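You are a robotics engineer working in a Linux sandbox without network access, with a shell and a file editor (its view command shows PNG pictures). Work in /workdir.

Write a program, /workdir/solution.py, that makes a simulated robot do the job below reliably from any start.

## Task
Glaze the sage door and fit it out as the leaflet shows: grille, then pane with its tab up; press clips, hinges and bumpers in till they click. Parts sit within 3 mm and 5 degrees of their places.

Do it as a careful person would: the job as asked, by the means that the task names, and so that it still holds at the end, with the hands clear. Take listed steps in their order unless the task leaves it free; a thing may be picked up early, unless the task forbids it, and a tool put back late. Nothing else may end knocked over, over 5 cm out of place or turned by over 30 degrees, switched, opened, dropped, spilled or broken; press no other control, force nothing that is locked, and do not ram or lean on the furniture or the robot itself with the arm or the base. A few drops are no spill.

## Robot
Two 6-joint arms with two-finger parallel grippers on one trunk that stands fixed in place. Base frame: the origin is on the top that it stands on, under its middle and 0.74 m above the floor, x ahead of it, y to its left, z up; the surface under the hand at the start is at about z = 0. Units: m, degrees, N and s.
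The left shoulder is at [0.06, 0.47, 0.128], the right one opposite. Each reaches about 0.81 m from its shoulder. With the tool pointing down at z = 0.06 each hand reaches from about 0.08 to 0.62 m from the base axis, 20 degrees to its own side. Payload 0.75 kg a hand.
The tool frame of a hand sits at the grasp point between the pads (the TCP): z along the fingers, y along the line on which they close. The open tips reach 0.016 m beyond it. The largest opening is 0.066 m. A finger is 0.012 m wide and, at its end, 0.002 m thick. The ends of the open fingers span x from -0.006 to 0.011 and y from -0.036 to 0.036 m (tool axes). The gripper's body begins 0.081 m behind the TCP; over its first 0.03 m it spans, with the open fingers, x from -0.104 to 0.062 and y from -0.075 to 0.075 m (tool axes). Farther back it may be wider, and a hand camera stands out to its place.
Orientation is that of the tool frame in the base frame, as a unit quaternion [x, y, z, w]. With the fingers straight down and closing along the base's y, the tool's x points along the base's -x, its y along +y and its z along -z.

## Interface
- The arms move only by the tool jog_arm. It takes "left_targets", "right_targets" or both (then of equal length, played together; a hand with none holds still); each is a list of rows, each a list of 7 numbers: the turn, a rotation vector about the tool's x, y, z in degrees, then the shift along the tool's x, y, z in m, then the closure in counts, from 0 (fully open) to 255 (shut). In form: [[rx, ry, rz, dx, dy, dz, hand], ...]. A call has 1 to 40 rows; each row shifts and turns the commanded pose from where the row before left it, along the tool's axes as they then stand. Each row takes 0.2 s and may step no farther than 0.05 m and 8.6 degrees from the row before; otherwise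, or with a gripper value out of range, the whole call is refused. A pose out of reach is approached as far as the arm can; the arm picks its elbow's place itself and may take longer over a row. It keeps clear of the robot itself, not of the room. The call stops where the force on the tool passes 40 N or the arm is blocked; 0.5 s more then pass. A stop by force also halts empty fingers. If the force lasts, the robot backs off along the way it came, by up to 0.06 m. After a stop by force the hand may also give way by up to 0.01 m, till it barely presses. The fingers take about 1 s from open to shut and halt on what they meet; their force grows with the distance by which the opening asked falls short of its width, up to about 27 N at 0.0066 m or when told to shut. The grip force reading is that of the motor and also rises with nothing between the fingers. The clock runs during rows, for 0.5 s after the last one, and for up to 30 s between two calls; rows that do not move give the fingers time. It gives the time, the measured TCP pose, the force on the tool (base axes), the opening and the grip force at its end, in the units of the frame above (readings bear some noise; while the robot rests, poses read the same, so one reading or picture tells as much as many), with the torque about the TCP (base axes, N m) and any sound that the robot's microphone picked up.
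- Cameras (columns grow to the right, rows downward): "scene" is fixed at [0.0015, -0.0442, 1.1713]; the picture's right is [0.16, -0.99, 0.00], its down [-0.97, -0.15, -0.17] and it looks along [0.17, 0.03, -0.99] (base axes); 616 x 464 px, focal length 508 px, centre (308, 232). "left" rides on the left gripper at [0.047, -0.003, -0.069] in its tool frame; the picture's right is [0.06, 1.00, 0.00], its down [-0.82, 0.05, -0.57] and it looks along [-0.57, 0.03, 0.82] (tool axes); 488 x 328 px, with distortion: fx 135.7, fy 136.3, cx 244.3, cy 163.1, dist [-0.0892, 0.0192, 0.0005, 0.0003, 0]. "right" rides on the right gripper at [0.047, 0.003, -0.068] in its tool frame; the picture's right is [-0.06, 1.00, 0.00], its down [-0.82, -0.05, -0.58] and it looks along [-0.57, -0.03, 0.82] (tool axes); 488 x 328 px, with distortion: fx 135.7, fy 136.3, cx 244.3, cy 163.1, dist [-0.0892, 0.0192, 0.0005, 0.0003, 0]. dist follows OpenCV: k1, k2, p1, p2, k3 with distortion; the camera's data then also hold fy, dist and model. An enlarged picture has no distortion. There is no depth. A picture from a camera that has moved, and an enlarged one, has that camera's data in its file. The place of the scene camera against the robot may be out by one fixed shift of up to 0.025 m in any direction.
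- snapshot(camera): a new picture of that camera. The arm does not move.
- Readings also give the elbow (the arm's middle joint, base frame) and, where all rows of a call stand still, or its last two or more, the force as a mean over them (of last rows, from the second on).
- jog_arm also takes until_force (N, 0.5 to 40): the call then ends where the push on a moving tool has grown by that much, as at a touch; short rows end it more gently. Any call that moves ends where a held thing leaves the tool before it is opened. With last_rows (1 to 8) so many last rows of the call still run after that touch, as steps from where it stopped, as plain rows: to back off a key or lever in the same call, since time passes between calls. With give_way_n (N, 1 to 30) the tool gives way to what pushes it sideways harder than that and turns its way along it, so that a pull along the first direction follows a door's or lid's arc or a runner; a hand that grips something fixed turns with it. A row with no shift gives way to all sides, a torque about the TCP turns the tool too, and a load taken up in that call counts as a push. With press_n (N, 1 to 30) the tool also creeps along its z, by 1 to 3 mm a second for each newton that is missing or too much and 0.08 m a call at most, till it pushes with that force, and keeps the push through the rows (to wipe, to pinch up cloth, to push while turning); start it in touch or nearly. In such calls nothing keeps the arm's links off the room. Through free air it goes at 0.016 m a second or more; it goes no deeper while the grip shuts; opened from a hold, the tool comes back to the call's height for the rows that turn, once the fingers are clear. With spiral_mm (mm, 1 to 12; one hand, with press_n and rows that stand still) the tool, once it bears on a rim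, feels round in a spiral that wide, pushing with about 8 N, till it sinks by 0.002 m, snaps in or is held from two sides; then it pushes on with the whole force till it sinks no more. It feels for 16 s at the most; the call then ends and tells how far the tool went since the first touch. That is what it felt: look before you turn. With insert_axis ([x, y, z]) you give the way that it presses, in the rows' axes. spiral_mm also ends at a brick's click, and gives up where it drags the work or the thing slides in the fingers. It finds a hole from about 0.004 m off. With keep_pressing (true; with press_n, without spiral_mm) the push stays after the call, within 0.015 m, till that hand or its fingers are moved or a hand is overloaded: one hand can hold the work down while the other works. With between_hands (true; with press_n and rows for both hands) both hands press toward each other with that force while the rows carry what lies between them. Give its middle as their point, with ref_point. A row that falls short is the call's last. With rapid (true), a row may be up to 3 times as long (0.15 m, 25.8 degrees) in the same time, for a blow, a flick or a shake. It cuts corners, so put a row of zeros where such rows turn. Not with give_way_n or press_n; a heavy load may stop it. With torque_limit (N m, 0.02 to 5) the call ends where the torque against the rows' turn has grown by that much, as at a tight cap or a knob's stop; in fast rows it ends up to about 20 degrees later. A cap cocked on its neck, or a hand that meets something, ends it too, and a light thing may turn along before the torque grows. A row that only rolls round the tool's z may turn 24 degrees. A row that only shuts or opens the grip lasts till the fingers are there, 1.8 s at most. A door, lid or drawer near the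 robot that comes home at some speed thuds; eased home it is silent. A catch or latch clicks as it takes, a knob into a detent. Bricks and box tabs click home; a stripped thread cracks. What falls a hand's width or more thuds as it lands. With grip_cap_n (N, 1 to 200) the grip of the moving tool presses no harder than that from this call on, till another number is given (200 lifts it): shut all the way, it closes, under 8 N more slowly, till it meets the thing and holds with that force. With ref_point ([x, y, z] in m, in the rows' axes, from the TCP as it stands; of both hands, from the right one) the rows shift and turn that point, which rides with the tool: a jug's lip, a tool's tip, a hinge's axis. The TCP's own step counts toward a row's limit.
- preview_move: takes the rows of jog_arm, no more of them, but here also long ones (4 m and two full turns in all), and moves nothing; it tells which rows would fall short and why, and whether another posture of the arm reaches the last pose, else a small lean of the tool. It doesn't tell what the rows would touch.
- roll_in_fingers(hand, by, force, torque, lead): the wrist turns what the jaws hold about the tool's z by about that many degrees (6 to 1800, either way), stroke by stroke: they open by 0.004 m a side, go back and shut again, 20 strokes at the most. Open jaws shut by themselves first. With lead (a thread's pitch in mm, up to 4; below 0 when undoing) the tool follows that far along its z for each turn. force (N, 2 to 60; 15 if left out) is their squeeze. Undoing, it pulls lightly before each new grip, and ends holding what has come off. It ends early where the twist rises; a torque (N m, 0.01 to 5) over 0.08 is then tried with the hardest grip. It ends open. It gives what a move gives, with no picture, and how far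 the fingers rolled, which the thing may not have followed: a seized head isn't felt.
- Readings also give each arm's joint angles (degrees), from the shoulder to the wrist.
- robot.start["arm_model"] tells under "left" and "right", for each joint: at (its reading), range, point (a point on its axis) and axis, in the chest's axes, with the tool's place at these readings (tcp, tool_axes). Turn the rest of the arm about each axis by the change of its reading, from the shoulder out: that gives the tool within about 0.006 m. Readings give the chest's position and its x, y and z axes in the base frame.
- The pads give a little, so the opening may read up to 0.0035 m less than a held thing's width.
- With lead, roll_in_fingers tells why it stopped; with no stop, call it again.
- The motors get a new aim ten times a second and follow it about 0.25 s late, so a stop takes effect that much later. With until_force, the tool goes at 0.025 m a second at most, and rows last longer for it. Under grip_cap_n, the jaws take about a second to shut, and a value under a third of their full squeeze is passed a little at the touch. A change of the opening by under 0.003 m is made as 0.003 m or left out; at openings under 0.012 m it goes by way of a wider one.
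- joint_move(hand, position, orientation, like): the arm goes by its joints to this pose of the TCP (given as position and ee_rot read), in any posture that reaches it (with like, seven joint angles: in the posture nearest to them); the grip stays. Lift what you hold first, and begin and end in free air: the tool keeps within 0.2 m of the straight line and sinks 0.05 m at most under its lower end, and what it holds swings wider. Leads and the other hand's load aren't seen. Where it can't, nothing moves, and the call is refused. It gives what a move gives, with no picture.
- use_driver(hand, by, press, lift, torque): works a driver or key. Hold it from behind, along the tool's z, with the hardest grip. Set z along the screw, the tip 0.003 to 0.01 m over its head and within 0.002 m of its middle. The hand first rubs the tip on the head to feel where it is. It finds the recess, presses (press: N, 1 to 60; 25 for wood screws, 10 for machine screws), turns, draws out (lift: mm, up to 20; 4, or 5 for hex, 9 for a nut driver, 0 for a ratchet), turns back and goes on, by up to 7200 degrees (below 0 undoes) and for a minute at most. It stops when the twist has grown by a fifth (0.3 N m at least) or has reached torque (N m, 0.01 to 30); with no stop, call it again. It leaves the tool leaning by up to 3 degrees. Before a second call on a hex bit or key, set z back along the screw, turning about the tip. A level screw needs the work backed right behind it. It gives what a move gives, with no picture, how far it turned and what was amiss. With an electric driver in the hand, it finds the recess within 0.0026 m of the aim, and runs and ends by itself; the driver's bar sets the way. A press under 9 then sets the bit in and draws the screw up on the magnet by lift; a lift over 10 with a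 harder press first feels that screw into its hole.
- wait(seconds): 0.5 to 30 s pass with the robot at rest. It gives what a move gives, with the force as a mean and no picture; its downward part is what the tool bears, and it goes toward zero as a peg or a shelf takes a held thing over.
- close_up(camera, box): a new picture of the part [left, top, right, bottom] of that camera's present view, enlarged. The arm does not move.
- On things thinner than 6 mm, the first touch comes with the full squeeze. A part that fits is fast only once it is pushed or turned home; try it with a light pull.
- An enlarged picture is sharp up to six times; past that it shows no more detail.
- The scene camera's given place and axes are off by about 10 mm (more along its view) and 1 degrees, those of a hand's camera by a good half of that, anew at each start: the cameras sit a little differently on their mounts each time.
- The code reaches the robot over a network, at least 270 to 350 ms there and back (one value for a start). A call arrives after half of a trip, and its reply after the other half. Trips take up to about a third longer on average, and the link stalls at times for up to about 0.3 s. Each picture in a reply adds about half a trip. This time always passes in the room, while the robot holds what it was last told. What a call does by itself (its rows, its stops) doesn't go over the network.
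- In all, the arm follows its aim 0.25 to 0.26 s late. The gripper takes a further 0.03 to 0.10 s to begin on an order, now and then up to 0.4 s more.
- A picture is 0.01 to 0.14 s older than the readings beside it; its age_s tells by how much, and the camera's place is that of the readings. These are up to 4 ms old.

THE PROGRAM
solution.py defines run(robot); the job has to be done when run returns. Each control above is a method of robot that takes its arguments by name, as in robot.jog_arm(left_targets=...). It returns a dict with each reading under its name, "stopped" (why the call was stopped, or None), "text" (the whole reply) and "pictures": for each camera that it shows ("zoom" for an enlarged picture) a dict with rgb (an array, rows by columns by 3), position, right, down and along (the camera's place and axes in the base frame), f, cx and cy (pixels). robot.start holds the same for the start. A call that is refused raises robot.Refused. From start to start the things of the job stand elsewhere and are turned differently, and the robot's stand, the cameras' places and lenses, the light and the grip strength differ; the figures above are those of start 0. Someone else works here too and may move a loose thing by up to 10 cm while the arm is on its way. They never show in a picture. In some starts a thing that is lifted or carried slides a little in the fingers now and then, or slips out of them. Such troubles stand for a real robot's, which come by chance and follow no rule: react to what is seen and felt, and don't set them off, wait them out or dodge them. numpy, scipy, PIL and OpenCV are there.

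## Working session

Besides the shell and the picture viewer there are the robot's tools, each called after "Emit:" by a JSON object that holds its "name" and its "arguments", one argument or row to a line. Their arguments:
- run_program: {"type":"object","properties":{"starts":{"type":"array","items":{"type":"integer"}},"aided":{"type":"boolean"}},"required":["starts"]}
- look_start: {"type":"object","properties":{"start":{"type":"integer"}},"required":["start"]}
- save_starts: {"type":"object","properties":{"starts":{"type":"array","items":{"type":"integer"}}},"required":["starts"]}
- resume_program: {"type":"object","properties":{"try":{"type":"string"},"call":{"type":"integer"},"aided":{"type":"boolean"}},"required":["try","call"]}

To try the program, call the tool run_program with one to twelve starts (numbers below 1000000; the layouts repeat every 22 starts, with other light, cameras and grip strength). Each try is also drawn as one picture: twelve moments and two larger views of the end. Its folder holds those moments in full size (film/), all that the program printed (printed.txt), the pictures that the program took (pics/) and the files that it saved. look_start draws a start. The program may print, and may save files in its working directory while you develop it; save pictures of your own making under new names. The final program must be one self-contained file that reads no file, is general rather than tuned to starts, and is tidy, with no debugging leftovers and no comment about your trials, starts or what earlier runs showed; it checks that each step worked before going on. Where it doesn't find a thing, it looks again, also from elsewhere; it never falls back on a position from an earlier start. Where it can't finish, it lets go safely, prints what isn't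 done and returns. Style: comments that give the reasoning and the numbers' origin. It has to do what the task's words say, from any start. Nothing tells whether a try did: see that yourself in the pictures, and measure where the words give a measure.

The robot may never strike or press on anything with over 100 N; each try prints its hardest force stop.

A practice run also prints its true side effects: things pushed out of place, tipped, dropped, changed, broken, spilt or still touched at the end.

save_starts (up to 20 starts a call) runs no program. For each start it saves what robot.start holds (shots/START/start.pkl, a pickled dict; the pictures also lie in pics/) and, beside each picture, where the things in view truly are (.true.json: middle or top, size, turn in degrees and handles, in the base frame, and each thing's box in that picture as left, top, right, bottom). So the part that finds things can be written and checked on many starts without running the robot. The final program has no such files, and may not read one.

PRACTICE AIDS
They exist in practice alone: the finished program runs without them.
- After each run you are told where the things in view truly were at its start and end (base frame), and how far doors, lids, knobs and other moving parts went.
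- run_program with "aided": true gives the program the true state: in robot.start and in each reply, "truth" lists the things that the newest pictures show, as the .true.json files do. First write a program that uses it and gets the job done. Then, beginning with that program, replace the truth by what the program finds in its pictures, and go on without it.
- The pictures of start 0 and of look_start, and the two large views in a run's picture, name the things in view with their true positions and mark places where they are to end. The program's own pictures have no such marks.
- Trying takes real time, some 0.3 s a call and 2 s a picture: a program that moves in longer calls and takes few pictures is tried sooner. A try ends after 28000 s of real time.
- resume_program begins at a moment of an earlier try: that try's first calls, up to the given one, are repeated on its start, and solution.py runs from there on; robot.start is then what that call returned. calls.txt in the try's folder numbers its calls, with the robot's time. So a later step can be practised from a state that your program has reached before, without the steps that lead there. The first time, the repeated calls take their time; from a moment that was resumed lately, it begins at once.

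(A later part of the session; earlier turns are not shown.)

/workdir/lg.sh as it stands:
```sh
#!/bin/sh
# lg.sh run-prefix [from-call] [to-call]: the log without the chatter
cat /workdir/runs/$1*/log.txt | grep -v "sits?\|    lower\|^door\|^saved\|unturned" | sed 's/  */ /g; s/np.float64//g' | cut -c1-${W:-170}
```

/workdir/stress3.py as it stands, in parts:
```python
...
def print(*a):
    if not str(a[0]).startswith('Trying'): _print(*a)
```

Emit:
{"name": "run_program", "arguments": {
  "starts": [166,167,168,169,170,171,172,173,174,175,176,177]
}}

```text
start 166: the program ran to its end; ended at 1210 s after 532 calls; force stops 0; side effects: none; picture: runs/042_start166/film.png
truly, at the start (base frame, m): glazing grille middle [0.327, 0.308, 0.025], turned -1.0 degrees; acrylic pane middle [0.331, 0.484, 0.036], turned -1.0 degrees; glazing clip middle [0.361, -0.283, 0.018], turned 2.0 degrees; glazing clip middle [0.273, -0.24, 0.009], turned 54.0 degrees; glazing clip middle [0.221, -0.272, 0.018], turned 174.0 degrees; glazing clip middle [0.11, -0.211, 0.009], turned -5.0 degrees; press-in hinge middle [0.465, -0.287, 0.02], turned -107.0 degrees; press-in hinge middle [0.4, -0.507, 0.017], turned -171.0 degrees; stem bumper middle [0.223, -0.397, 0.015], turned 149.0 degrees; stem bumper middle [0.289, -0.451, 0.015], turned -65.0 degrees; fittings board middle [0.331, -0.365, 0.014], turned -99.0 degrees; glazing rest middle [0.329, 0.396, 0.011], turned -91.0 degrees; sage door middle [0.285, -0.005, 0.04], turned -90.0 degrees
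truly, at the end (base frame, m): glazing grille middle [0.285, -0.005, 0.041], turned 90.0 degrees; acrylic pane middle [0.285, -0.005, 0.06], turned 90.0 degrees; glazing clip middle [0.285, 0.12, 0.05], turned -89.0 degrees; glazing clip middle [0.364, -0.005, 0.05], turned -94.0 degrees; glazing clip middle [0.285, -0.129, 0.05], turned 173.0 degrees; glazing clip middle [0.205, -0.005, 0.05], turned -143.0 degrees; press-in hinge middle [0.406, 0.095, 0.057], turned -90.0 degrees; press-in hinge middle [0.406, -0.105, 0.057], turned -90.0 degrees; stem bumper middle [0.182, 0.143, 0.051], turned -141.0 degrees; stem bumper middle [0.182, -0.153, 0.051], turned 152.0 degrees; glazing rest middle [0.329, 0.396, 0.011], turned -91.0 degrees; fittings board middle [0.335, -0.363, 0.014], turned -97.0 degrees
Trying again, as the clip isn't where it was.
Trying again, as the left arm stopped on its way (the held thing left the tool).
Trying again, as the bumper isn't where it was.
All parts are in place.

start 167: the program ran to its end; ended at 1251 s after 573 calls; force stops 0; side effects: none; picture: runs/042_start167/film.png
truly, at the start (base frame, m): glazing grille middle [0.362, 0.357, 0.025], turned -3.0 degrees; acrylic pane middle [0.372, 0.532, 0.036], turned -3.0 degrees; glazing clip middle [0.152, -0.261, 0.009], turned 143.0 degrees; glazing clip middle [0.137, -0.078, 0.009], turned -180.0 degrees; glazing clip middle [0.154, -0.196, 0.009], turned 47.0 degrees; glazing clip middle [0.493, -0.333, 0.009], turned 87.0 degrees; press-in hinge middle [0.423, -0.252, 0.027], turned 61.0 degrees; press-in hinge middle [0.318, -0.387, 0.023], turned 46.0 degrees; stem bumper middle [0.107, -0.017, 0.006], turned -37.0 degrees; stem bumper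 middle [0.266, -0.231, 0.007], turned 44.0 degrees; sage door middle [0.335, 0.045, 0.04], turned -90.0 degrees; fittings board middle [0.345, -0.341, 0.014], turned -70.0 degrees; leaflet middle [0.633, 0.039, 0.133], turned -92.0 degrees
truly, at the end (base frame, m): glazing grille middle [0.335, 0.046, 0.041], turned 90.0 degrees; acrylic pane middle [0.336, 0.045, 0.06], turned 90.0 degrees; glazing clip middle [0.255, 0.046, 0.05], turned 69.0 degrees; glazing clip middle [0.335, 0.171, 0.05], turned 151.0 degrees; glazing clip middle [0.414, 0.046, 0.05], turned -60.0 degrees; glazing clip middle [0.335, -0.078, 0.05], turned 87.0 degrees; press-in hinge middle [0.456, -0.054, 0.057], turned -90.0 degrees; press-in hinge middle [0.456, 0.146, 0.057], turned -90.0 degrees; stem bumper middle [0.232, -0.102, 0.051], turned -40.0 degrees; stem bumper middle [0.232, 0.194, 0.051], turned -129.0 degrees; glazing rest middle [0.367, 0.444, 0.011], turned -93.0 degrees; fittings board middle [0.345, -0.341, 0.014], turned -70.0 degrees
Trying again, as the bumper doesn't go into its place.
All parts are in place.

start 168: the program ran to its end; ended at 1271 s after 556 calls; force stops 0; side effects: none; picture: runs/042_start168/film.png
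truly, at the start (base frame, m): glazing grille middle [0.392, 0.359, 0.025], turned 5.0 degrees; acrylic pane middle [0.378, 0.534, 0.036], turned 5.0 degrees; glazing clip middle [0.239, -0.191, 0.009], turned 53.0 degrees; glazing clip middle [0.451, -0.198, 0.012], turned -161.0 degrees; glazing clip middle [0.364, -0.403, 0.018], turned -58.0 degrees; glazing clip middle [0.353, -0.321, 0.018], turned 125.0 degrees; press-in hinge middle [0.159, -0.07, 0.014], turned 6.0 degrees; press-in hinge middle [0.049, -0.313, 0.014], turned -100.0 degrees; stem bumper middle [0.077, -0.157, 0.006], turned 152.0 degrees; stem bumper middle [0.389, -0.326, 0.015], turned 71.0 degrees; sage door middle [0.335, 0.045, 0.04], turned -90.0 degrees; fittings board middle [0.344, -0.315, 0.014], turned -97.0 degrees; leaflet middle [0.642, -0.058, 0.133], turned -82.0 degrees
truly, at the end (base frame, m): glazing grille middle [0.333, 0.045, 0.041], turned 90.0 degrees; acrylic pane middle [0.335, 0.045, 0.06], turned 90.0 degrees; glazing clip middle [0.334, 0.169, 0.05], turned 8.0 degrees; glazing clip middle [0.255, 0.044, 0.05], turned 5.0 degrees; glazing clip middle [0.335, -0.08, 0.05], turned -57.0 degrees; glazing clip middle [0.414, 0.045, 0.05], turned 20.0 degrees; press-in hinge middle [0.455, 0.145, 0.057], turned -90.0 degrees; press-in hinge middle [0.456, -0.055, 0.057], turned -90.0 degrees; stem bumper middle [0.232, -0.104, 0.051], turned 51.0 degrees; stem bumper middle [0.231, 0.192, 0.051], turned -88.0 degrees; glazing rest middle [0.385, 0.446, 0.011], turned -85.0 degrees; fittings board middle [0.347, -0.314, 0.014], turned -98.0 degrees
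All parts are in place.

start 169: the program ran to its end; ended at 1383 s after 565 calls; force stops 0; side effects: none; picture: runs/042_start169/film.png
truly, at the start (base frame, m): glazing grille middle [0.367, 0.416, 0.025], turned 2.0 degrees; acrylic pane middle [0.363, 0.592, 0.036], turned 2.0 degrees; glazing clip middle [0.336, -0.339, 0.018], turned -63.0 degrees; glazing clip middle [0.122, -0.123, 0.009], turned 53.0 degrees; glazing clip middle [0.142, 0.065, 0.009], turned -174.0 degrees; glazing clip middle [0.206, -0.404, 0.009], turned -71.0 degrees; press-in hinge middle [0.434, -0.406, 0.016], turned 146.0 degrees; press-in hinge middle [0.115, -0.23, 0.014], turned -35.0 degrees; stem bumper middle [0.108, -0.011, 0.006], turned -102.0 degrees; stem bumper middle [0.356, -0.202, 0.015], turned 134.0 degrees; sage door middle [0.335, 0.095, 0.04], turned -90.0 degrees; fittings board middle [0.391, -0.27, 0.014], turned -96.0 degrees; leaflet middle [0.609, 0.079, 0.133], turned -93.0 degrees; glazing rest middle [0.365, 0.504, 0.011], turned -88.0 degrees
truly, at the end (base frame, m): glazing grille middle [0.336, 0.094, 0.041], turned 90.0 degrees; acrylic pane middle [0.336, 0.095, 0.06], turned 90.0 degrees; glazing clip middle [0.415, 0.094, 0.05], turned 163.0 degrees; glazing clip middle [0.335, 0.219, 0.05], turned -94.0 degrees; glazing clip middle [0.256, 0.094, 0.05], turned -142.0 degrees; glazing clip middle [0.335, -0.03, 0.05], turned 123.0 degrees; press-in hinge middle [0.456, 0.194, 0.057], turned -90.0 degrees; press-in hinge middle [0.456, -0.006, 0.057], turned -90.0 degrees; stem bumper middle [0.232, -0.054, 0.051], turned -53.0 degrees; stem bumper middle [0.232, 0.242, 0.051], turned 22.0 degrees; glazing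 rest middle [0.365, 0.504, 0.011], turned -88.0 degrees; fittings board middle [0.391, -0.27, 0.014], turned -96.0 degrees; sage door middle [0.335, 0.094, 0.04], turned -90.0 degrees
Trying again, as the clip isn't where it was.
All parts are in place.

start 170: the program ran to its end; ended at 1290 s after 557 calls; force stops 0; side effects: none; picture: runs/042_start170/film.png
truly, at the start (base frame, m): glazing grille middle [0.431, 0.416, 0.025], turned 7.0 degrees; acrylic pane middle [0.409, 0.59, 0.036], turned 7.0 degrees; glazing clip middle [0.138, 0.009, 0.009], turned 99.0 degrees; glazing clip middle [0.362, -0.146, 0.009], turned -3.0 degrees; glazing clip middle [0.139, 0.048, 0.009], turned -94.0 degrees; glazing clip middle [0.439, -0.124, 0.009], turned 74.0 degrees; press-in hinge middle [0.194, -0.267, 0.015], turned 128.0 degrees; press-in hinge middle [0.481, -0.3, 0.023], turned 168.0 degrees; stem bumper middle [0.423, -0.349, 0.015], turned -157.0 degrees; stem bumper middle [0.319, 0.046, 0.018], turned -29.0 degrees; sage door middle [0.335, 0.095, 0.04], turned -90.0 degrees; fittings board middle [0.354, -0.262, 0.014], turned -80.0 degrees; leaflet middle [0.653, 0.089, 0.133], turned -90.0 degrees
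truly, at the end (base frame, m): glazing grille middle [0.335, 0.095, 0.041], turned 90.0 degrees; acrylic pane middle [0.334, 0.096, 0.06], turned 90.0 degrees; glazing clip middle [0.335, 0.22, 0.05], turned 82.0 degrees; glazing clip middle [0.255, 0.096, 0.05], turned 152.0 degrees; glazing clip middle [0.414, 0.095, 0.05], turned -78.0 degrees; glazing clip middle [0.334, -0.029, 0.05], turned -75.0 degrees; press-in hinge middle [0.455, -0.005, 0.057], turned -90.0 degrees; press-in hinge middle [0.456, 0.195, 0.057], turned -90.0 degrees; stem bumper middle [0.231, -0.052, 0.051], turned -82.0 degrees; stem bumper middle [0.232, 0.244, 0.051], turned 0.0 degrees; glazing rest middle [0.42, 0.503, 0.011], turned -83.0 degrees; fittings board middle [0.353, -0.263, 0.014], turned -80.0 degrees; sage door middle [0.334, 0.096, 0.04], turned -90.0 degrees
Trying again, as the clip isn't where it was.
All parts are in place.

start 171: the program ran to its end; ended at 1435 s after 586 calls; force stops 0; side effects: none; picture: runs/042_start171/film.png
truly, at the start (base frame, m): glazing grille middle [0.309, 0.411, 0.025], turned 5.0 degrees; acrylic pane middle [0.295, 0.586, 0.036], turned 5.0 degrees; glazing clip middle [0.137, 0.132, 0.009], turned 97.0 degrees; glazing clip middle [0.404, -0.165, 0.018], turned -130.0 degrees; glazing clip middle [0.212, -0.363, 0.009], turned 179.0 degrees; glazing clip middle [0.388, -0.26, 0.018], turned -160.0 degrees; press-in hinge middle [0.148, -0.25, 0.014], turned 108.0 degrees; press-in hinge middle [0.52, -0.293, 0.022], turned 54.0 degrees; stem bumper middle [0.152, -0.022, 0.006], turned -92.0 degrees; stem bumper middle [0.104, -0.171, 0.006], turned 124.0 degrees; sage door middle [0.335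, 0.095, 0.04], turned -90.0 degrees; fittings board middle [0.391, -0.236, 0.014], turned -91.0 degrees; leaflet middle [0.634, 0.12, 0.133], turned -85.0 degrees; glazing rest middle [0.302, 0.499, 0.011], turned -85.0 degrees
truly, at the end (base frame, m): glazing grille middle [0.336, 0.095, 0.041], turned 90.0 degrees; acrylic pane middle [0.336, 0.094, 0.06], turned 90.0 degrees; glazing clip middle [0.256, 0.095, 0.05], turned -105.0 degrees; glazing clip middle [0.335, 0.219, 0.05], turned -131.0 degrees; glazing clip middle [0.336, -0.03, 0.05], turned 15.0 degrees; glazing clip middle [0.415, 0.095, 0.05], turned 49.0 degrees; press-in hinge middle [0.456, 0.195, 0.057], turned -90.0 degrees; press-in hinge middle [0.457, -0.005, 0.057], turned -90.0 degrees; stem bumper middle [0.233, -0.054, 0.051], turned -66.0 degrees; glazing rest middle [0.302, 0.499, 0.011], turned -85.0 degrees; fittings board middle [0.391, -0.236, 0.014], turned -91.0 degrees; sage door middle [0.335, 0.095, 0.04], turned -90.0 degrees
Trying again, as something keeps the fingers from the clip.
All parts are in place.

start 172: the program ran to its end; ended at 1465 s after 602 calls; force stops 0; side effects: none; picture: runs/042_start172/film.png
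truly, at the start (base frame, m): glazing grille middle [0.401, 0.476, 0.025], turned -8.0 degrees; acrylic pane middle [0.425, 0.65, 0.036], turned -8.0 degrees; glazing clip middle [0.296, -0.299, 0.018], turned 178.0 degrees; glazing clip middle [0.293, -0.26, 0.018], turned 172.0 degrees; glazing clip middle [0.465, -0.094, 0.009], turned 142.0 degrees; glazing clip middle [0.304, -0.347, 0.009], turned 43.0 degrees; press-in hinge middle [0.276, -0.103, 0.023], turned 86.0 degrees; press-in hinge middle [0.38, -0.223, 0.023], turned -174.0 degrees; stem bumper middle [0.071, 0.05, 0.006], turned 162.0 degrees; stem bumper middle [0.3, -0.195, 0.015], turned -103.0 degrees; sage door middle [0.335, 0.145, 0.04], turned -90.0 degrees; fittings board middle [0.31, -0.195, 0.014], turned -89.0 degrees; leaflet middle [0.648, 0.107, 0.133], turned -88.0 degrees
truly, at the end (base frame, m): glazing grille middle [0.336, 0.144, 0.041], turned 90.0 degrees; acrylic pane middle [0.336, 0.145, 0.06], turned 90.0 degrees; glazing clip middle [0.335, 0.269, 0.05], turned 87.0 degrees; glazing clip middle [0.415, 0.145, 0.05], turned 65.0 degrees; glazing clip middle [0.256, 0.145, 0.05], turned 142.0 degrees; glazing clip middle [0.335, 0.02, 0.05], turned -63.0 degrees; press-in hinge middle [0.456, 0.045, 0.057], turned -90.0 degrees; press-in hinge middle [0.456, 0.245, 0.057], turned -90.0 degrees; stem bumper middle [0.232, -0.003, 0.051], turned -114.0 degrees; stem bumper middle [0.232, 0.293, 0.051], turned 57.0 degrees; glazing rest middle [0.413, 0.563, 0.011], turned -98.0 degrees; fittings board middle [0.31, -0.195, 0.014], turned -89.0 degrees; sage door middle [0.335, 0.145, 0.04], turned -90.0 degrees
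All parts are in place.

start 173: the program ran to its end; ended at 1500 s after 651 calls; force stops 0; side effects: none; picture: runs/042_start173/film.png
truly, at the start (base frame, m): glazing grille middle [0.309, 0.349, 0.025], turned -4.0 degrees; acrylic pane middle [0.32, 0.525, 0.036], turned -4.0 degrees; glazing clip middle [0.107, -0.218, 0.009], turned 46.0 degrees; glazing clip middle [0.419, -0.352, 0.009], turned 102.0 degrees; glazing clip middle [0.183, -0.21, 0.017], turned 148.0 degrees; glazing clip middle [0.104, -0.157, 0.009], turned 166.0 degrees; press-in hinge middle [0.271, -0.474, 0.014], turned 131.0 degrees; press-in hinge middle [0.388, -0.188, 0.016], turned 93.0 degrees; stem bumper middle [0.094, 0.128, 0.006], turned 113.0 degrees; stem bumper middle [0.22, -0.043, 0.018], turned -164.0 degrees; sage door middle [0.285, 0.045, 0.04], turned -90.0 degrees; fittings board middle [0.265, -0.29, 0.014], turned -90.0 degrees; leaflet middle [0.596, -0.064, 0.133], turned -89.0 degrees; glazing rest middle [0.315, 0.437, 0.011], turned -94.0 degrees
truly, at the end (base frame, m): glazing grille middle [0.286, 0.045, 0.041], turned 90.0 degrees; acrylic pane middle [0.286, 0.045, 0.06], turned 90.0 degrees; glazing clip middle [0.285, -0.079, 0.05], turned 47.0 degrees; glazing clip middle [0.365, 0.046, 0.05], turned -4.0 degrees; glazing clip middle [0.285, 0.17, 0.05], turned 42.0 degrees; glazing clip middle [0.206, 0.046, 0.05], turned 164.0 degrees; press-in hinge middle [0.406, -0.054, 0.057], turned -90.0 degrees; press-in hinge middle [0.406, 0.146, 0.057], turned -90.0 degrees; stem bumper middle [0.182, -0.102, 0.051], turned 18.0 degrees; stem bumper middle [0.183, 0.194, 0.051], turned 72.0 degrees; glazing rest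 middle [0.315, 0.437, 0.011], turned -94.0 degrees; fittings board middle [0.265, -0.29, 0.014], turned -90.0 degrees
Trying again, as the clip doesn't go into its place.
Trying again, as the bumper isn't in the fingers as it was.
All parts are in place.

start 174: the program ran to its end; ended at 1391 s after 606 calls; force stops 0; side effects: none; picture: runs/042_start174/film.png
truly, at the start (base frame, m): glazing grille middle [0.364, 0.23, 0.025], turned -4.0 degrees; acrylic pane middle [0.376, 0.406, 0.036], turned -4.0 degrees; glazing clip middle [0.469, -0.417, 0.009], turned -41.0 degrees; glazing clip middle [0.423, -0.316, 0.009], turned -5.0 degrees; glazing clip middle [0.151, -0.583, 0.009], turned 84.0 degrees; glazing clip middle [0.455, -0.469, 0.009], turned 0.0 degrees; press-in hinge middle [0.052, -0.171, 0.014], turned 97.0 degrees; press-in hinge middle [0.3, -0.467, 0.023], turned 144.0 degrees; stem bumper middle [0.228, -0.592, 0.006], turned 79.0 degrees; stem bumper middle [0.341, -0.203, 0.018], turned 125.0 degrees; fittings board middle [0.315, -0.44, 0.014], turned -90.0 degrees; glazing rest middle [0.37, 0.318, 0.011], turned -94.0 degrees; sage door middle [0.335, -0.105, 0.04], turned -90.0 degrees
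truly, at the end (base frame, m): glazing grille middle [0.337, -0.107, 0.041], turned 90.0 degrees; acrylic pane middle [0.337, -0.107, 0.06], turned 90.0 degrees; glazing clip middle [0.416, -0.106, 0.05], turned -40.0 degrees; glazing clip middle [0.257, -0.106, 0.05], turned -47.0 degrees; glazing clip middle [0.336, -0.23, 0.05], turned 130.0 degrees; glazing clip middle [0.336, 0.019, 0.05], turned -106.0 degrees; press-in hinge middle [0.457, -0.206, 0.057], turned -90.0 degrees; press-in hinge middle [0.457, -0.006, 0.057], turned -90.0 degrees; stem bumper middle [0.233, -0.254, 0.051], turned -16.0 degrees; stem bumper middle [0.233, 0.042, 0.051], turned -22.0 degrees; fittings board middle [0.315, -0.44, 0.014], turned -90.0 degrees; glazing rest middle [0.37, 0.318, 0.011], turned -94.0 degrees; sage door middle [0.336, -0.106, 0.04], turned -90.0 degrees
Trying again, as the clip doesn't go into its place.
All parts are in place.

start 175: the program ran to its end; ended at 1598 s after 636 calls; force stops 0; side effects: none; picture: runs/042_start175/film.png
truly, at the start (base frame, m): glazing grille middle [0.342, 0.421, 0.025], turned 6.0 degrees; acrylic pane middle [0.322, 0.596, 0.036], turned 6.0 degrees; glazing clip middle [0.405, -0.258, 0.018], turned 47.0 degrees; glazing clip middle [0.132, -0.086, 0.009], turned 87.0 degrees; glazing clip middle [0.138, -0.135, 0.009], turned -141.0 degrees; glazing clip middle [0.172, -0.329, 0.009], turned 74.0 degrees; press-in hinge middle [0.379, -0.117, 0.015], turned 89.0 degrees; press-in hinge middle [0.287, -0.37, 0.014], turned 106.0 degrees; stem bumper middle [0.169, -0.168, 0.008], turned 178.0 degrees; stem bumper middle [0.229, -0.284, 0.015], turned -109.0 degrees; sage door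 middle [0.335, 0.095, 0.04], turned -90.0 degrees; fittings board middle [0.315, -0.24, 0.014], turned -90.0 degrees; leaflet middle [0.619, -0.035, 0.133], turned -95.0 degrees
truly, at the end (base frame, m): glazing grille middle [0.334, 0.096, 0.041], turned 90.0 degrees; acrylic pane middle [0.335, 0.095, 0.06], turned 90.0 degrees; glazing clip middle [0.335, -0.029, 0.05], turned -11.0 degrees; glazing clip middle [0.255, 0.095, 0.05], turned -134.0 degrees; glazing clip middle [0.414, 0.096, 0.05], turned 144.0 degrees; glazing clip middle [0.334, 0.22, 0.05], turned -61.0 degrees; press-in hinge middle [0.455, 0.196, 0.057], turned -90.0 degrees; press-in hinge middle [0.455, -0.004, 0.057], turned -90.0 degrees; stem bumper middle [0.232, -0.053, 0.051], turned -141.0 degrees; stem bumper middle [0.231, 0.243, 0.051], turned 24.0 degrees; glazing rest middle [0.332, 0.508, 0.011], turned -84.0 degrees; fittings board middle [0.315, -0.24, 0.014], turned -90.0 degrees; sage door middle [0.334, 0.096, 0.04], turned -90.0 degrees
Trying again, as the clip isn't where it was.
Trying again, as something keeps the fingers from the bumper.
Trying again, as something keeps the fingers from the bumper.
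Trying again, as something keeps the fingers from the bumper.
All parts are in place.

start 176: the program ran to its end; ended at 1343 s after 577 calls; force stops 0; side effects: none; picture: runs/042_start176/film.png
truly, at the start (base frame, m): glazing grille middle [0.427, 0.325, 0.025], turned -13.0 degrees; acrylic pane middle [0.468, 0.496, 0.036], turned -13.0 degrees; glazing clip middle [0.407, -0.212, 0.009], turned -149.0 degrees; glazing clip middle [0.359, -0.326, 0.018], turned 125.0 degrees; glazing clip middle [0.144, -0.337, 0.009], turned -29.0 degrees; glazing clip middle [0.276, -0.511, 0.009], turned -132.0 degrees; press-in hinge middle [0.118, -0.236, 0.014], turned -55.0 degrees; press-in hinge middle [0.293, -0.413, 0.023], turned -46.0 degrees; stem bumper middle [0.178, -0.077, 0.006], turned 175.0 degrees; stem bumper middle [0.254, -0.235, 0.015], turned 175.0 degrees; sage door middle [0.335, -0.005, 0.04], turned -90.0 degrees; fittings board middle [0.322, -0.334, 0.014], turned -90.0 degrees; leaflet middle [0.635, -0.132, 0.133], turned -83.0 degrees
truly, at the end (base frame, m): glazing grille middle [0.335, -0.005, 0.041], turned 90.0 degrees; acrylic pane middle [0.334, -0.004, 0.06], turned -90.0 degrees; glazing clip middle [0.335, 0.119, 0.05], turned -164.0 degrees; glazing clip middle [0.414, -0.006, 0.05], turned -25.0 degrees; glazing clip middle [0.255, -0.005, 0.05], turned 180.0 degrees; glazing clip middle [0.334, -0.13, 0.05], turned -116.0 degrees; press-in hinge middle [0.455, -0.106, 0.057], turned -90.0 degrees; press-in hinge middle [0.456, 0.094, 0.057], turned -90.0 degrees; stem bumper middle [0.231, -0.153, 0.051], turned -143.0 degrees; stem bumper middle [0.232, 0.143, 0.051], turned 83.0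 degrees; glazing rest middle [0.448, 0.41, 0.011], turned -103.0 degrees; fittings board middle [0.322, -0.334, 0.014], turned -90.0 degrees
Trying again, as the left arm stopped on its way (the held thing left the tool).
All parts are in place.

start 177: the program ran to its end; ended at 1148 s after 496 calls; force stops 0; side effects: none; picture: runs/042_start177/film.png
truly, at the start (base frame, m): glazing grille middle [0.349, 0.414, 0.025], turned -6.0 degrees; acrylic pane middle [0.367, 0.589, 0.036], turned -6.0 degrees; glazing clip middle [0.232, -0.252, 0.018], turned 79.0 degrees; glazing clip middle [0.132, 0.042, 0.009], turned 65.0 degrees; glazing clip middle [0.133, -0.333, 0.009], turned -148.0 degrees; glazing clip middle [0.364, -0.223, 0.018], turned 61.0 degrees; press-in hinge middle [0.439, -0.227, 0.023], turned 160.0 degrees; press-in hinge middle [0.132, -0.064, 0.014], turned 51.0 degrees; stem bumper middle [0.302, -0.342, 0.015], turned -27.0 degrees; stem bumper middle [0.378, -0.383, 0.015], turned -3.0 degrees; sage door middle [0.335, 0.095, 0.04], turned -90.0 degrees; fittings board middle [0.359, -0.275, 0.014], turned -104.0 degrees; leaflet middle [0.642, 0.119, 0.133], turned -85.0 degrees
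truly, at the end (base frame, m): glazing grille middle [0.335, 0.095, 0.041], turned 90.0 degrees; acrylic pane middle [0.336, 0.094, 0.06], turned 90.0 degrees; glazing clip middle [0.335, -0.029, 0.05], turned 79.0 degrees; glazing clip middle [0.414, 0.095, 0.05], turned 80.0 degrees; glazing clip middle [0.255, 0.095, 0.05], turned 77.0 degrees; glazing clip middle [0.334, 0.22, 0.05], turned 62.0 degrees; press-in hinge middle [0.456, 0.195, 0.057], turned -90.0 degrees; press-in hinge middle [0.456, -0.005, 0.057], turned -90.0 degrees; stem bumper middle [0.231, 0.243, 0.051], turned 33.0 degrees; stem bumper middle [0.232, -0.053, 0.051], turned -64.0 degrees; glazing rest middle [0.358, 0.501, 0.011], turned -96.0 degrees; fittings board middle [0.359, -0.275, 0.014], turned -104.0 degrees; sage door middle [0.335, 0.095, 0.04], turned -90.0 degrees
All parts are in place.
```

View /workdir/runs/042_start171/film.png

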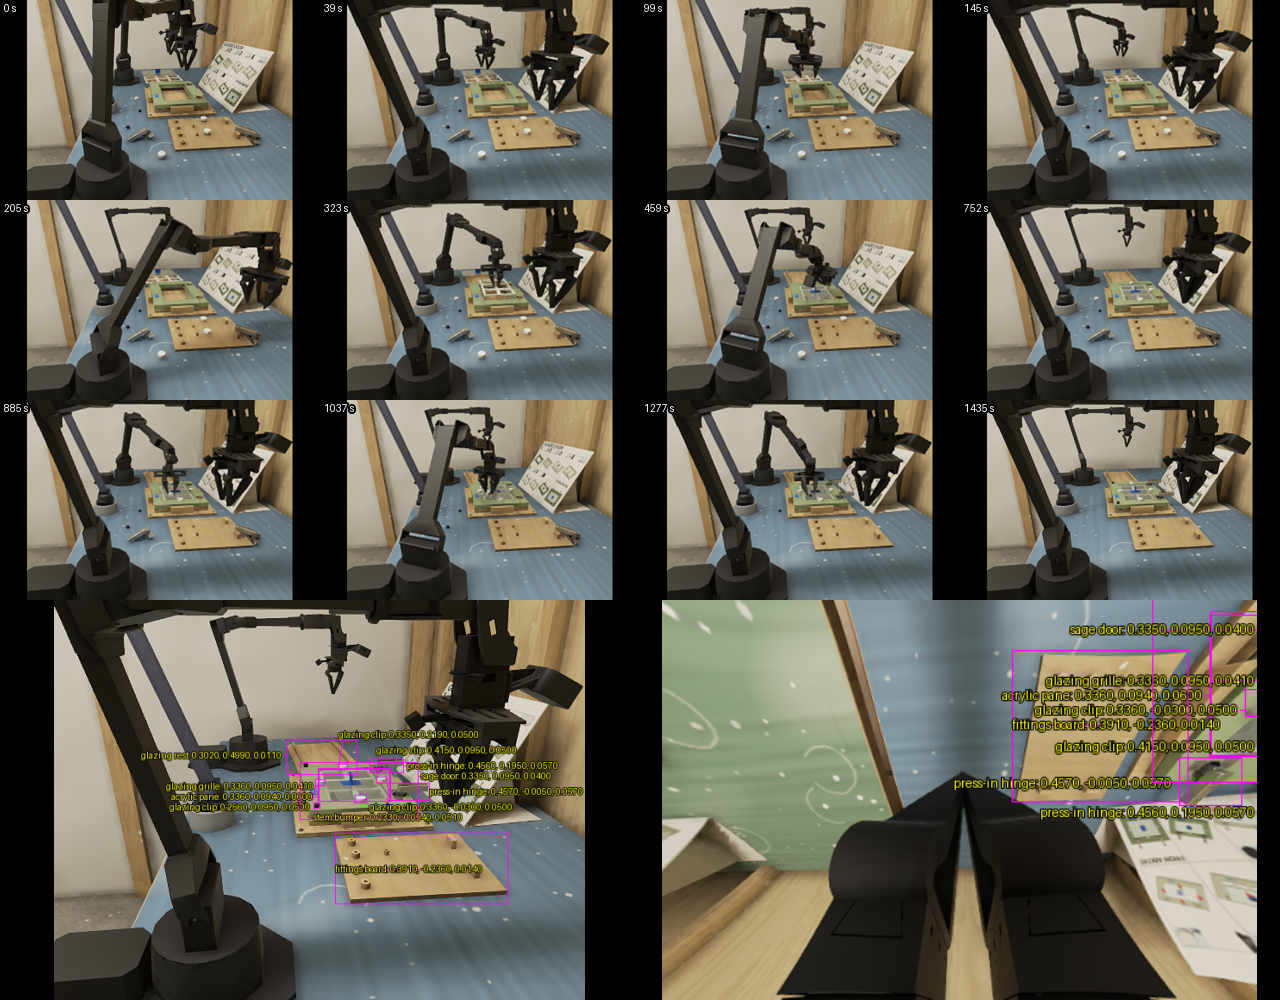

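```bash
cd /workdir; ls runs/042_start171 runs/042_start171/film; ls runs/042_start171/pics | tail -8; tail -12 runs/042_start171/calls.txt | cut -c1-200
```

```text
runs/042_start171:
calls.txt
film
film.png
pics
printed.txt
solution.py

runs/042_start171/film:
00_0s.png
01_39s.png
02_99s.png
03_145s.png
04_205s.png
05_323s.png
06_459s.png
07_752s.png
08_885s.png
09_1037s.png
10_1277s.png
11_1435s.png
627_zoom.json
627_zoom.png
628_zoom.json
628_zoom.png
629_zoom.json
629_zoom.png
639_zoom.json
639_zoom.png
575 1409.8 s jog_arm
576 1411.0 s jog_arm
577 1413.6 s jog_arm
578 1417.2 s jog_arm
579 1417.6 s close_up
580 1419.8 s jog_arm
581 1421.9 s jog_arm
582 1424.3 s jog_arm
583 1426.2 s jog_arm
584 1428.3 s jog_arm
585 1429.9 s jog_arm
586 1434.8 s jog_arm
```

```bash
cd /workdir; python3 - <<'E'
from PIL import Image
import glob
a=Image.open('runs/042_start171/film/11_1435s.png'); print(a.size)
w,h=a.size
c=a.crop((int(w*.42),int(h*.28),int(w*.75),int(h*.55))).resize((900,int(900*h*.27/(w*.33))),Image.LANCZOS)
ps=sorted(glob.glob('runs/042_start171/pics/*zoom.png'))[-12:]
S=Image.new('RGB',(1300,c.size[1]+2*146))
S.paste(c,(0,0))
for i,p in enumerate(ps):
    S.paste(Image.open(p).resize((216,145)),((i%6)*216,c.size[1]+(i//6)*146))
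S.save('tmp/a.png')
E
```

```text
(640, 400)
```

View /workdir/tmp/a.png

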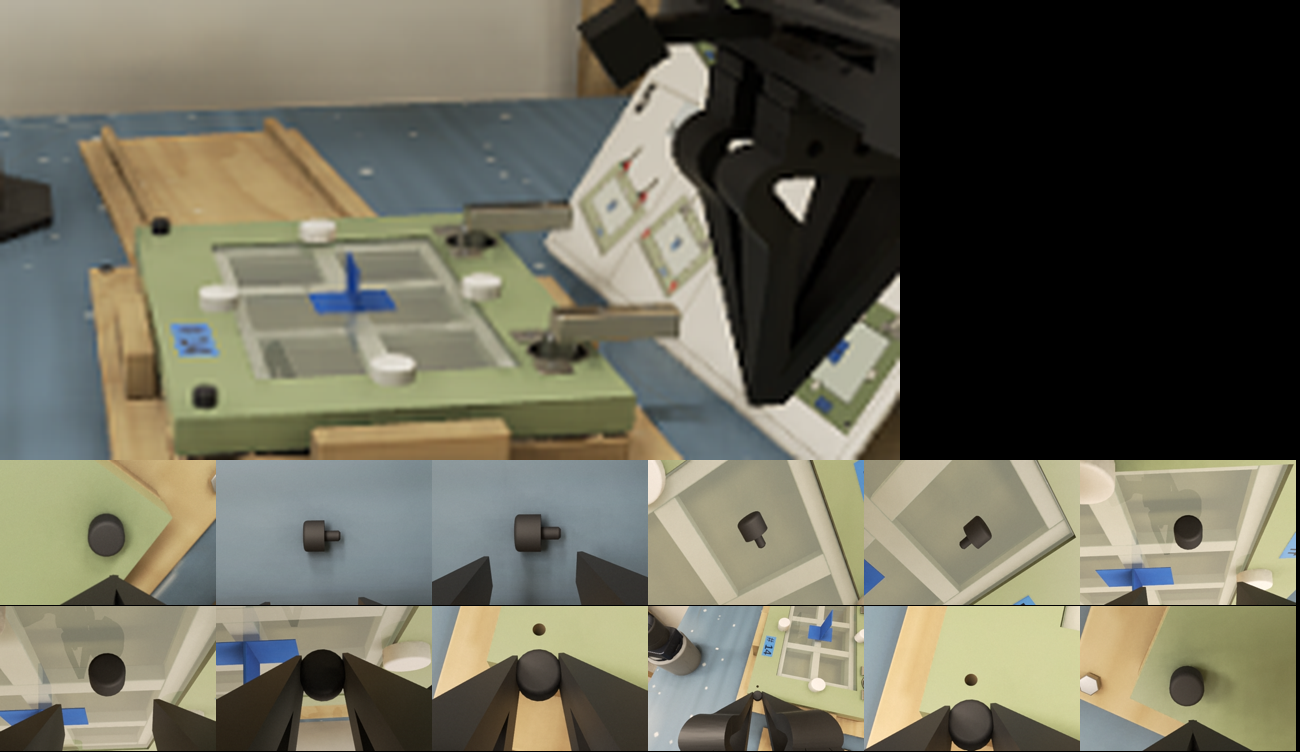

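```bash
cd /workdir
cat stress.py stress3.py expr.py | head -150; W=150 ./lg.sh 041_start154 | grep -n "GIVEN\|DROP\|drop\|TROUBLE\|SEAT" | head -60
```

```text
# ---- forced drops, to practise the recovery
import random
DROPS = dict(grille=2, pane=2, hinge=4, clip=1, bumper=1)
_pick = Carry.pick
def _pick2(s):
    _pick(s); r = s.arm.robot
    if not hasattr(Spy, 'rng'): Spy.rng = random.Random(int(abs(r.start['right_position'][0]) * 1e4))
    if DROPS[s.kind.name] and (s.kind not in (clip, bumper) or Spy.rng.random() < .3):
        DROPS[s.kind.name] -= 1; Spy.drop = Spy.rng.random()
Carry.pick = _pick2
Spy.drop = None
_get = Spy.__getattr__
def _get2(s, name):
    call = _get(s, name)
    if name != 'jog_arm': return call
    def jog(**k):
        key = next(a for a in k if a.endswith('targets')); rows = k[key]
        if Spy.drop is None or len(rows) < 6: return call(**k)
        n = int(1 + Spy.drop * (len(rows) - 4)); Spy.drop = None
        w = s.last[key.replace('targets', 'width')]; opened = int(255 * (1 - (w + .012) / OPEN))
        rows = rows[:n] + [r[:6] + [opened] for r in rows[n:n + 2]] + [[0] * 6 + [opened]] * 3
        call(**{key: rows[:40]}); r = call(**{key: [[0] * 6 + [255]]})
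        say('DROPPED', s.n, r[key.replace('targets', 'position')], r.get('heard'))
        r['stopped'] = 'stopped in row 1 (x hand): the held thing left the tool; forced'
        return r
    return jog
Spy.__getattr__ = _get2
# ---- many dropped clips and bumpers
DROPS.update(grille=0, pane=0, hinge=1, clip=3, bumper=4)
def _pick3(s):
    _pick(s); r = s.arm.robot; r.cap = 4200
    if not hasattr(Spy, 'rng'): Spy.rng = random.Random(int(abs(r.start['right_position'][0]) * 1e4))
    if DROPS[s.kind.name] and Spy.rng.random() < (.7 if s.kind is bumper else .5):
        DROPS[s.kind.name] -= 1; Spy.drop = Spy.rng.random()
Carry.pick = _pick3
_persist = Job.persist
def _persist3(s, what, step, *a, until=None):
    try: return _persist(s, what, step, *a, until=until)
    except DeadEnd as e:
        if not what.startswith('fitting'): raise
        seat = a[0]; say('GIVEN UP', seat.kind.name, e); print('GIVEN UP', seat.kind.name, e); save_state(s)
        free = [p for p in s.parts if p.kind is seat.kind and not p.seat]
        if s.missing(seat.kind):
            p = Part(seat.kind, shift(2, 2, 0)); s.record(p, p.T)
        else: p = free[0]
        seat.part, p.seat = p, seat
Job.persist = _persist3
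_print = print
def print(*a):
    if not str(a[0]).startswith('Trying'): _print(*a)
RESUME = None
def run(robot):
    robot = Spy(robot); t0 = time.process_time()
    job = load_state(robot, RESUME) if RESUME else Job(robot)
    try:
        job.work()
    except Exception:
        say(traceback.format_exc()); print(traceback.format_exc()[-300:])
    try:
        for arm in job.arms: job.park(arm)
    except Exception:
        say(traceback.format_exc())
    left = [seat.kind.name for seat in job.seats if not seat.part]
    print("Not in place: " + ", ".join(left) if left else "All parts are in place.", robot.n, 'calls', round(time.process_time() - t0), 's cpu')
39:SEAT grille [0. 0.]
54:SEAT pane [0. 0.]
70:SEAT clip [79.5 0. ]
77:DROPPED 177 [0.4021, -0.2522, 0.1034] None
78:TROUBLE 177 the right arm stopped on its way (the held thing left the tool)
98:SEAT clip [ 0. 124.5]
106:DROPPED 231 [0.3929, 0.0473, 0.1352] None
107:TROUBLE 231 the right arm stopped on its way (the held thing left the tool)
159:DROPPED 346 [0.3267, -0.5077, 0.104] None
160:TROUBLE 346 the right arm stopped on its way (the held thing left the tool)
191:SEAT clip [ 0. -124.5]
229:SEAT clip [-79.5 0. ]
233:TROUBLE 496 the clip isn't where it was
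328:GIVEN UP clip a clip is nowhere to be seen
329:SEAT hinge [ 97.5 100. ]
332:TROUBLE 731 the hinge isn't where it was
344:DROPPED 754 [0.3553, 0.0544, 0.143] None
345:TROUBLE 754 the right arm stopped on its way (the held thing left the tool)
366:SEAT hinge [ 97.5 -100. ]
392:SEAT bumper [-103. 148.]
420:SEAT bumper [-103. -148.]
```

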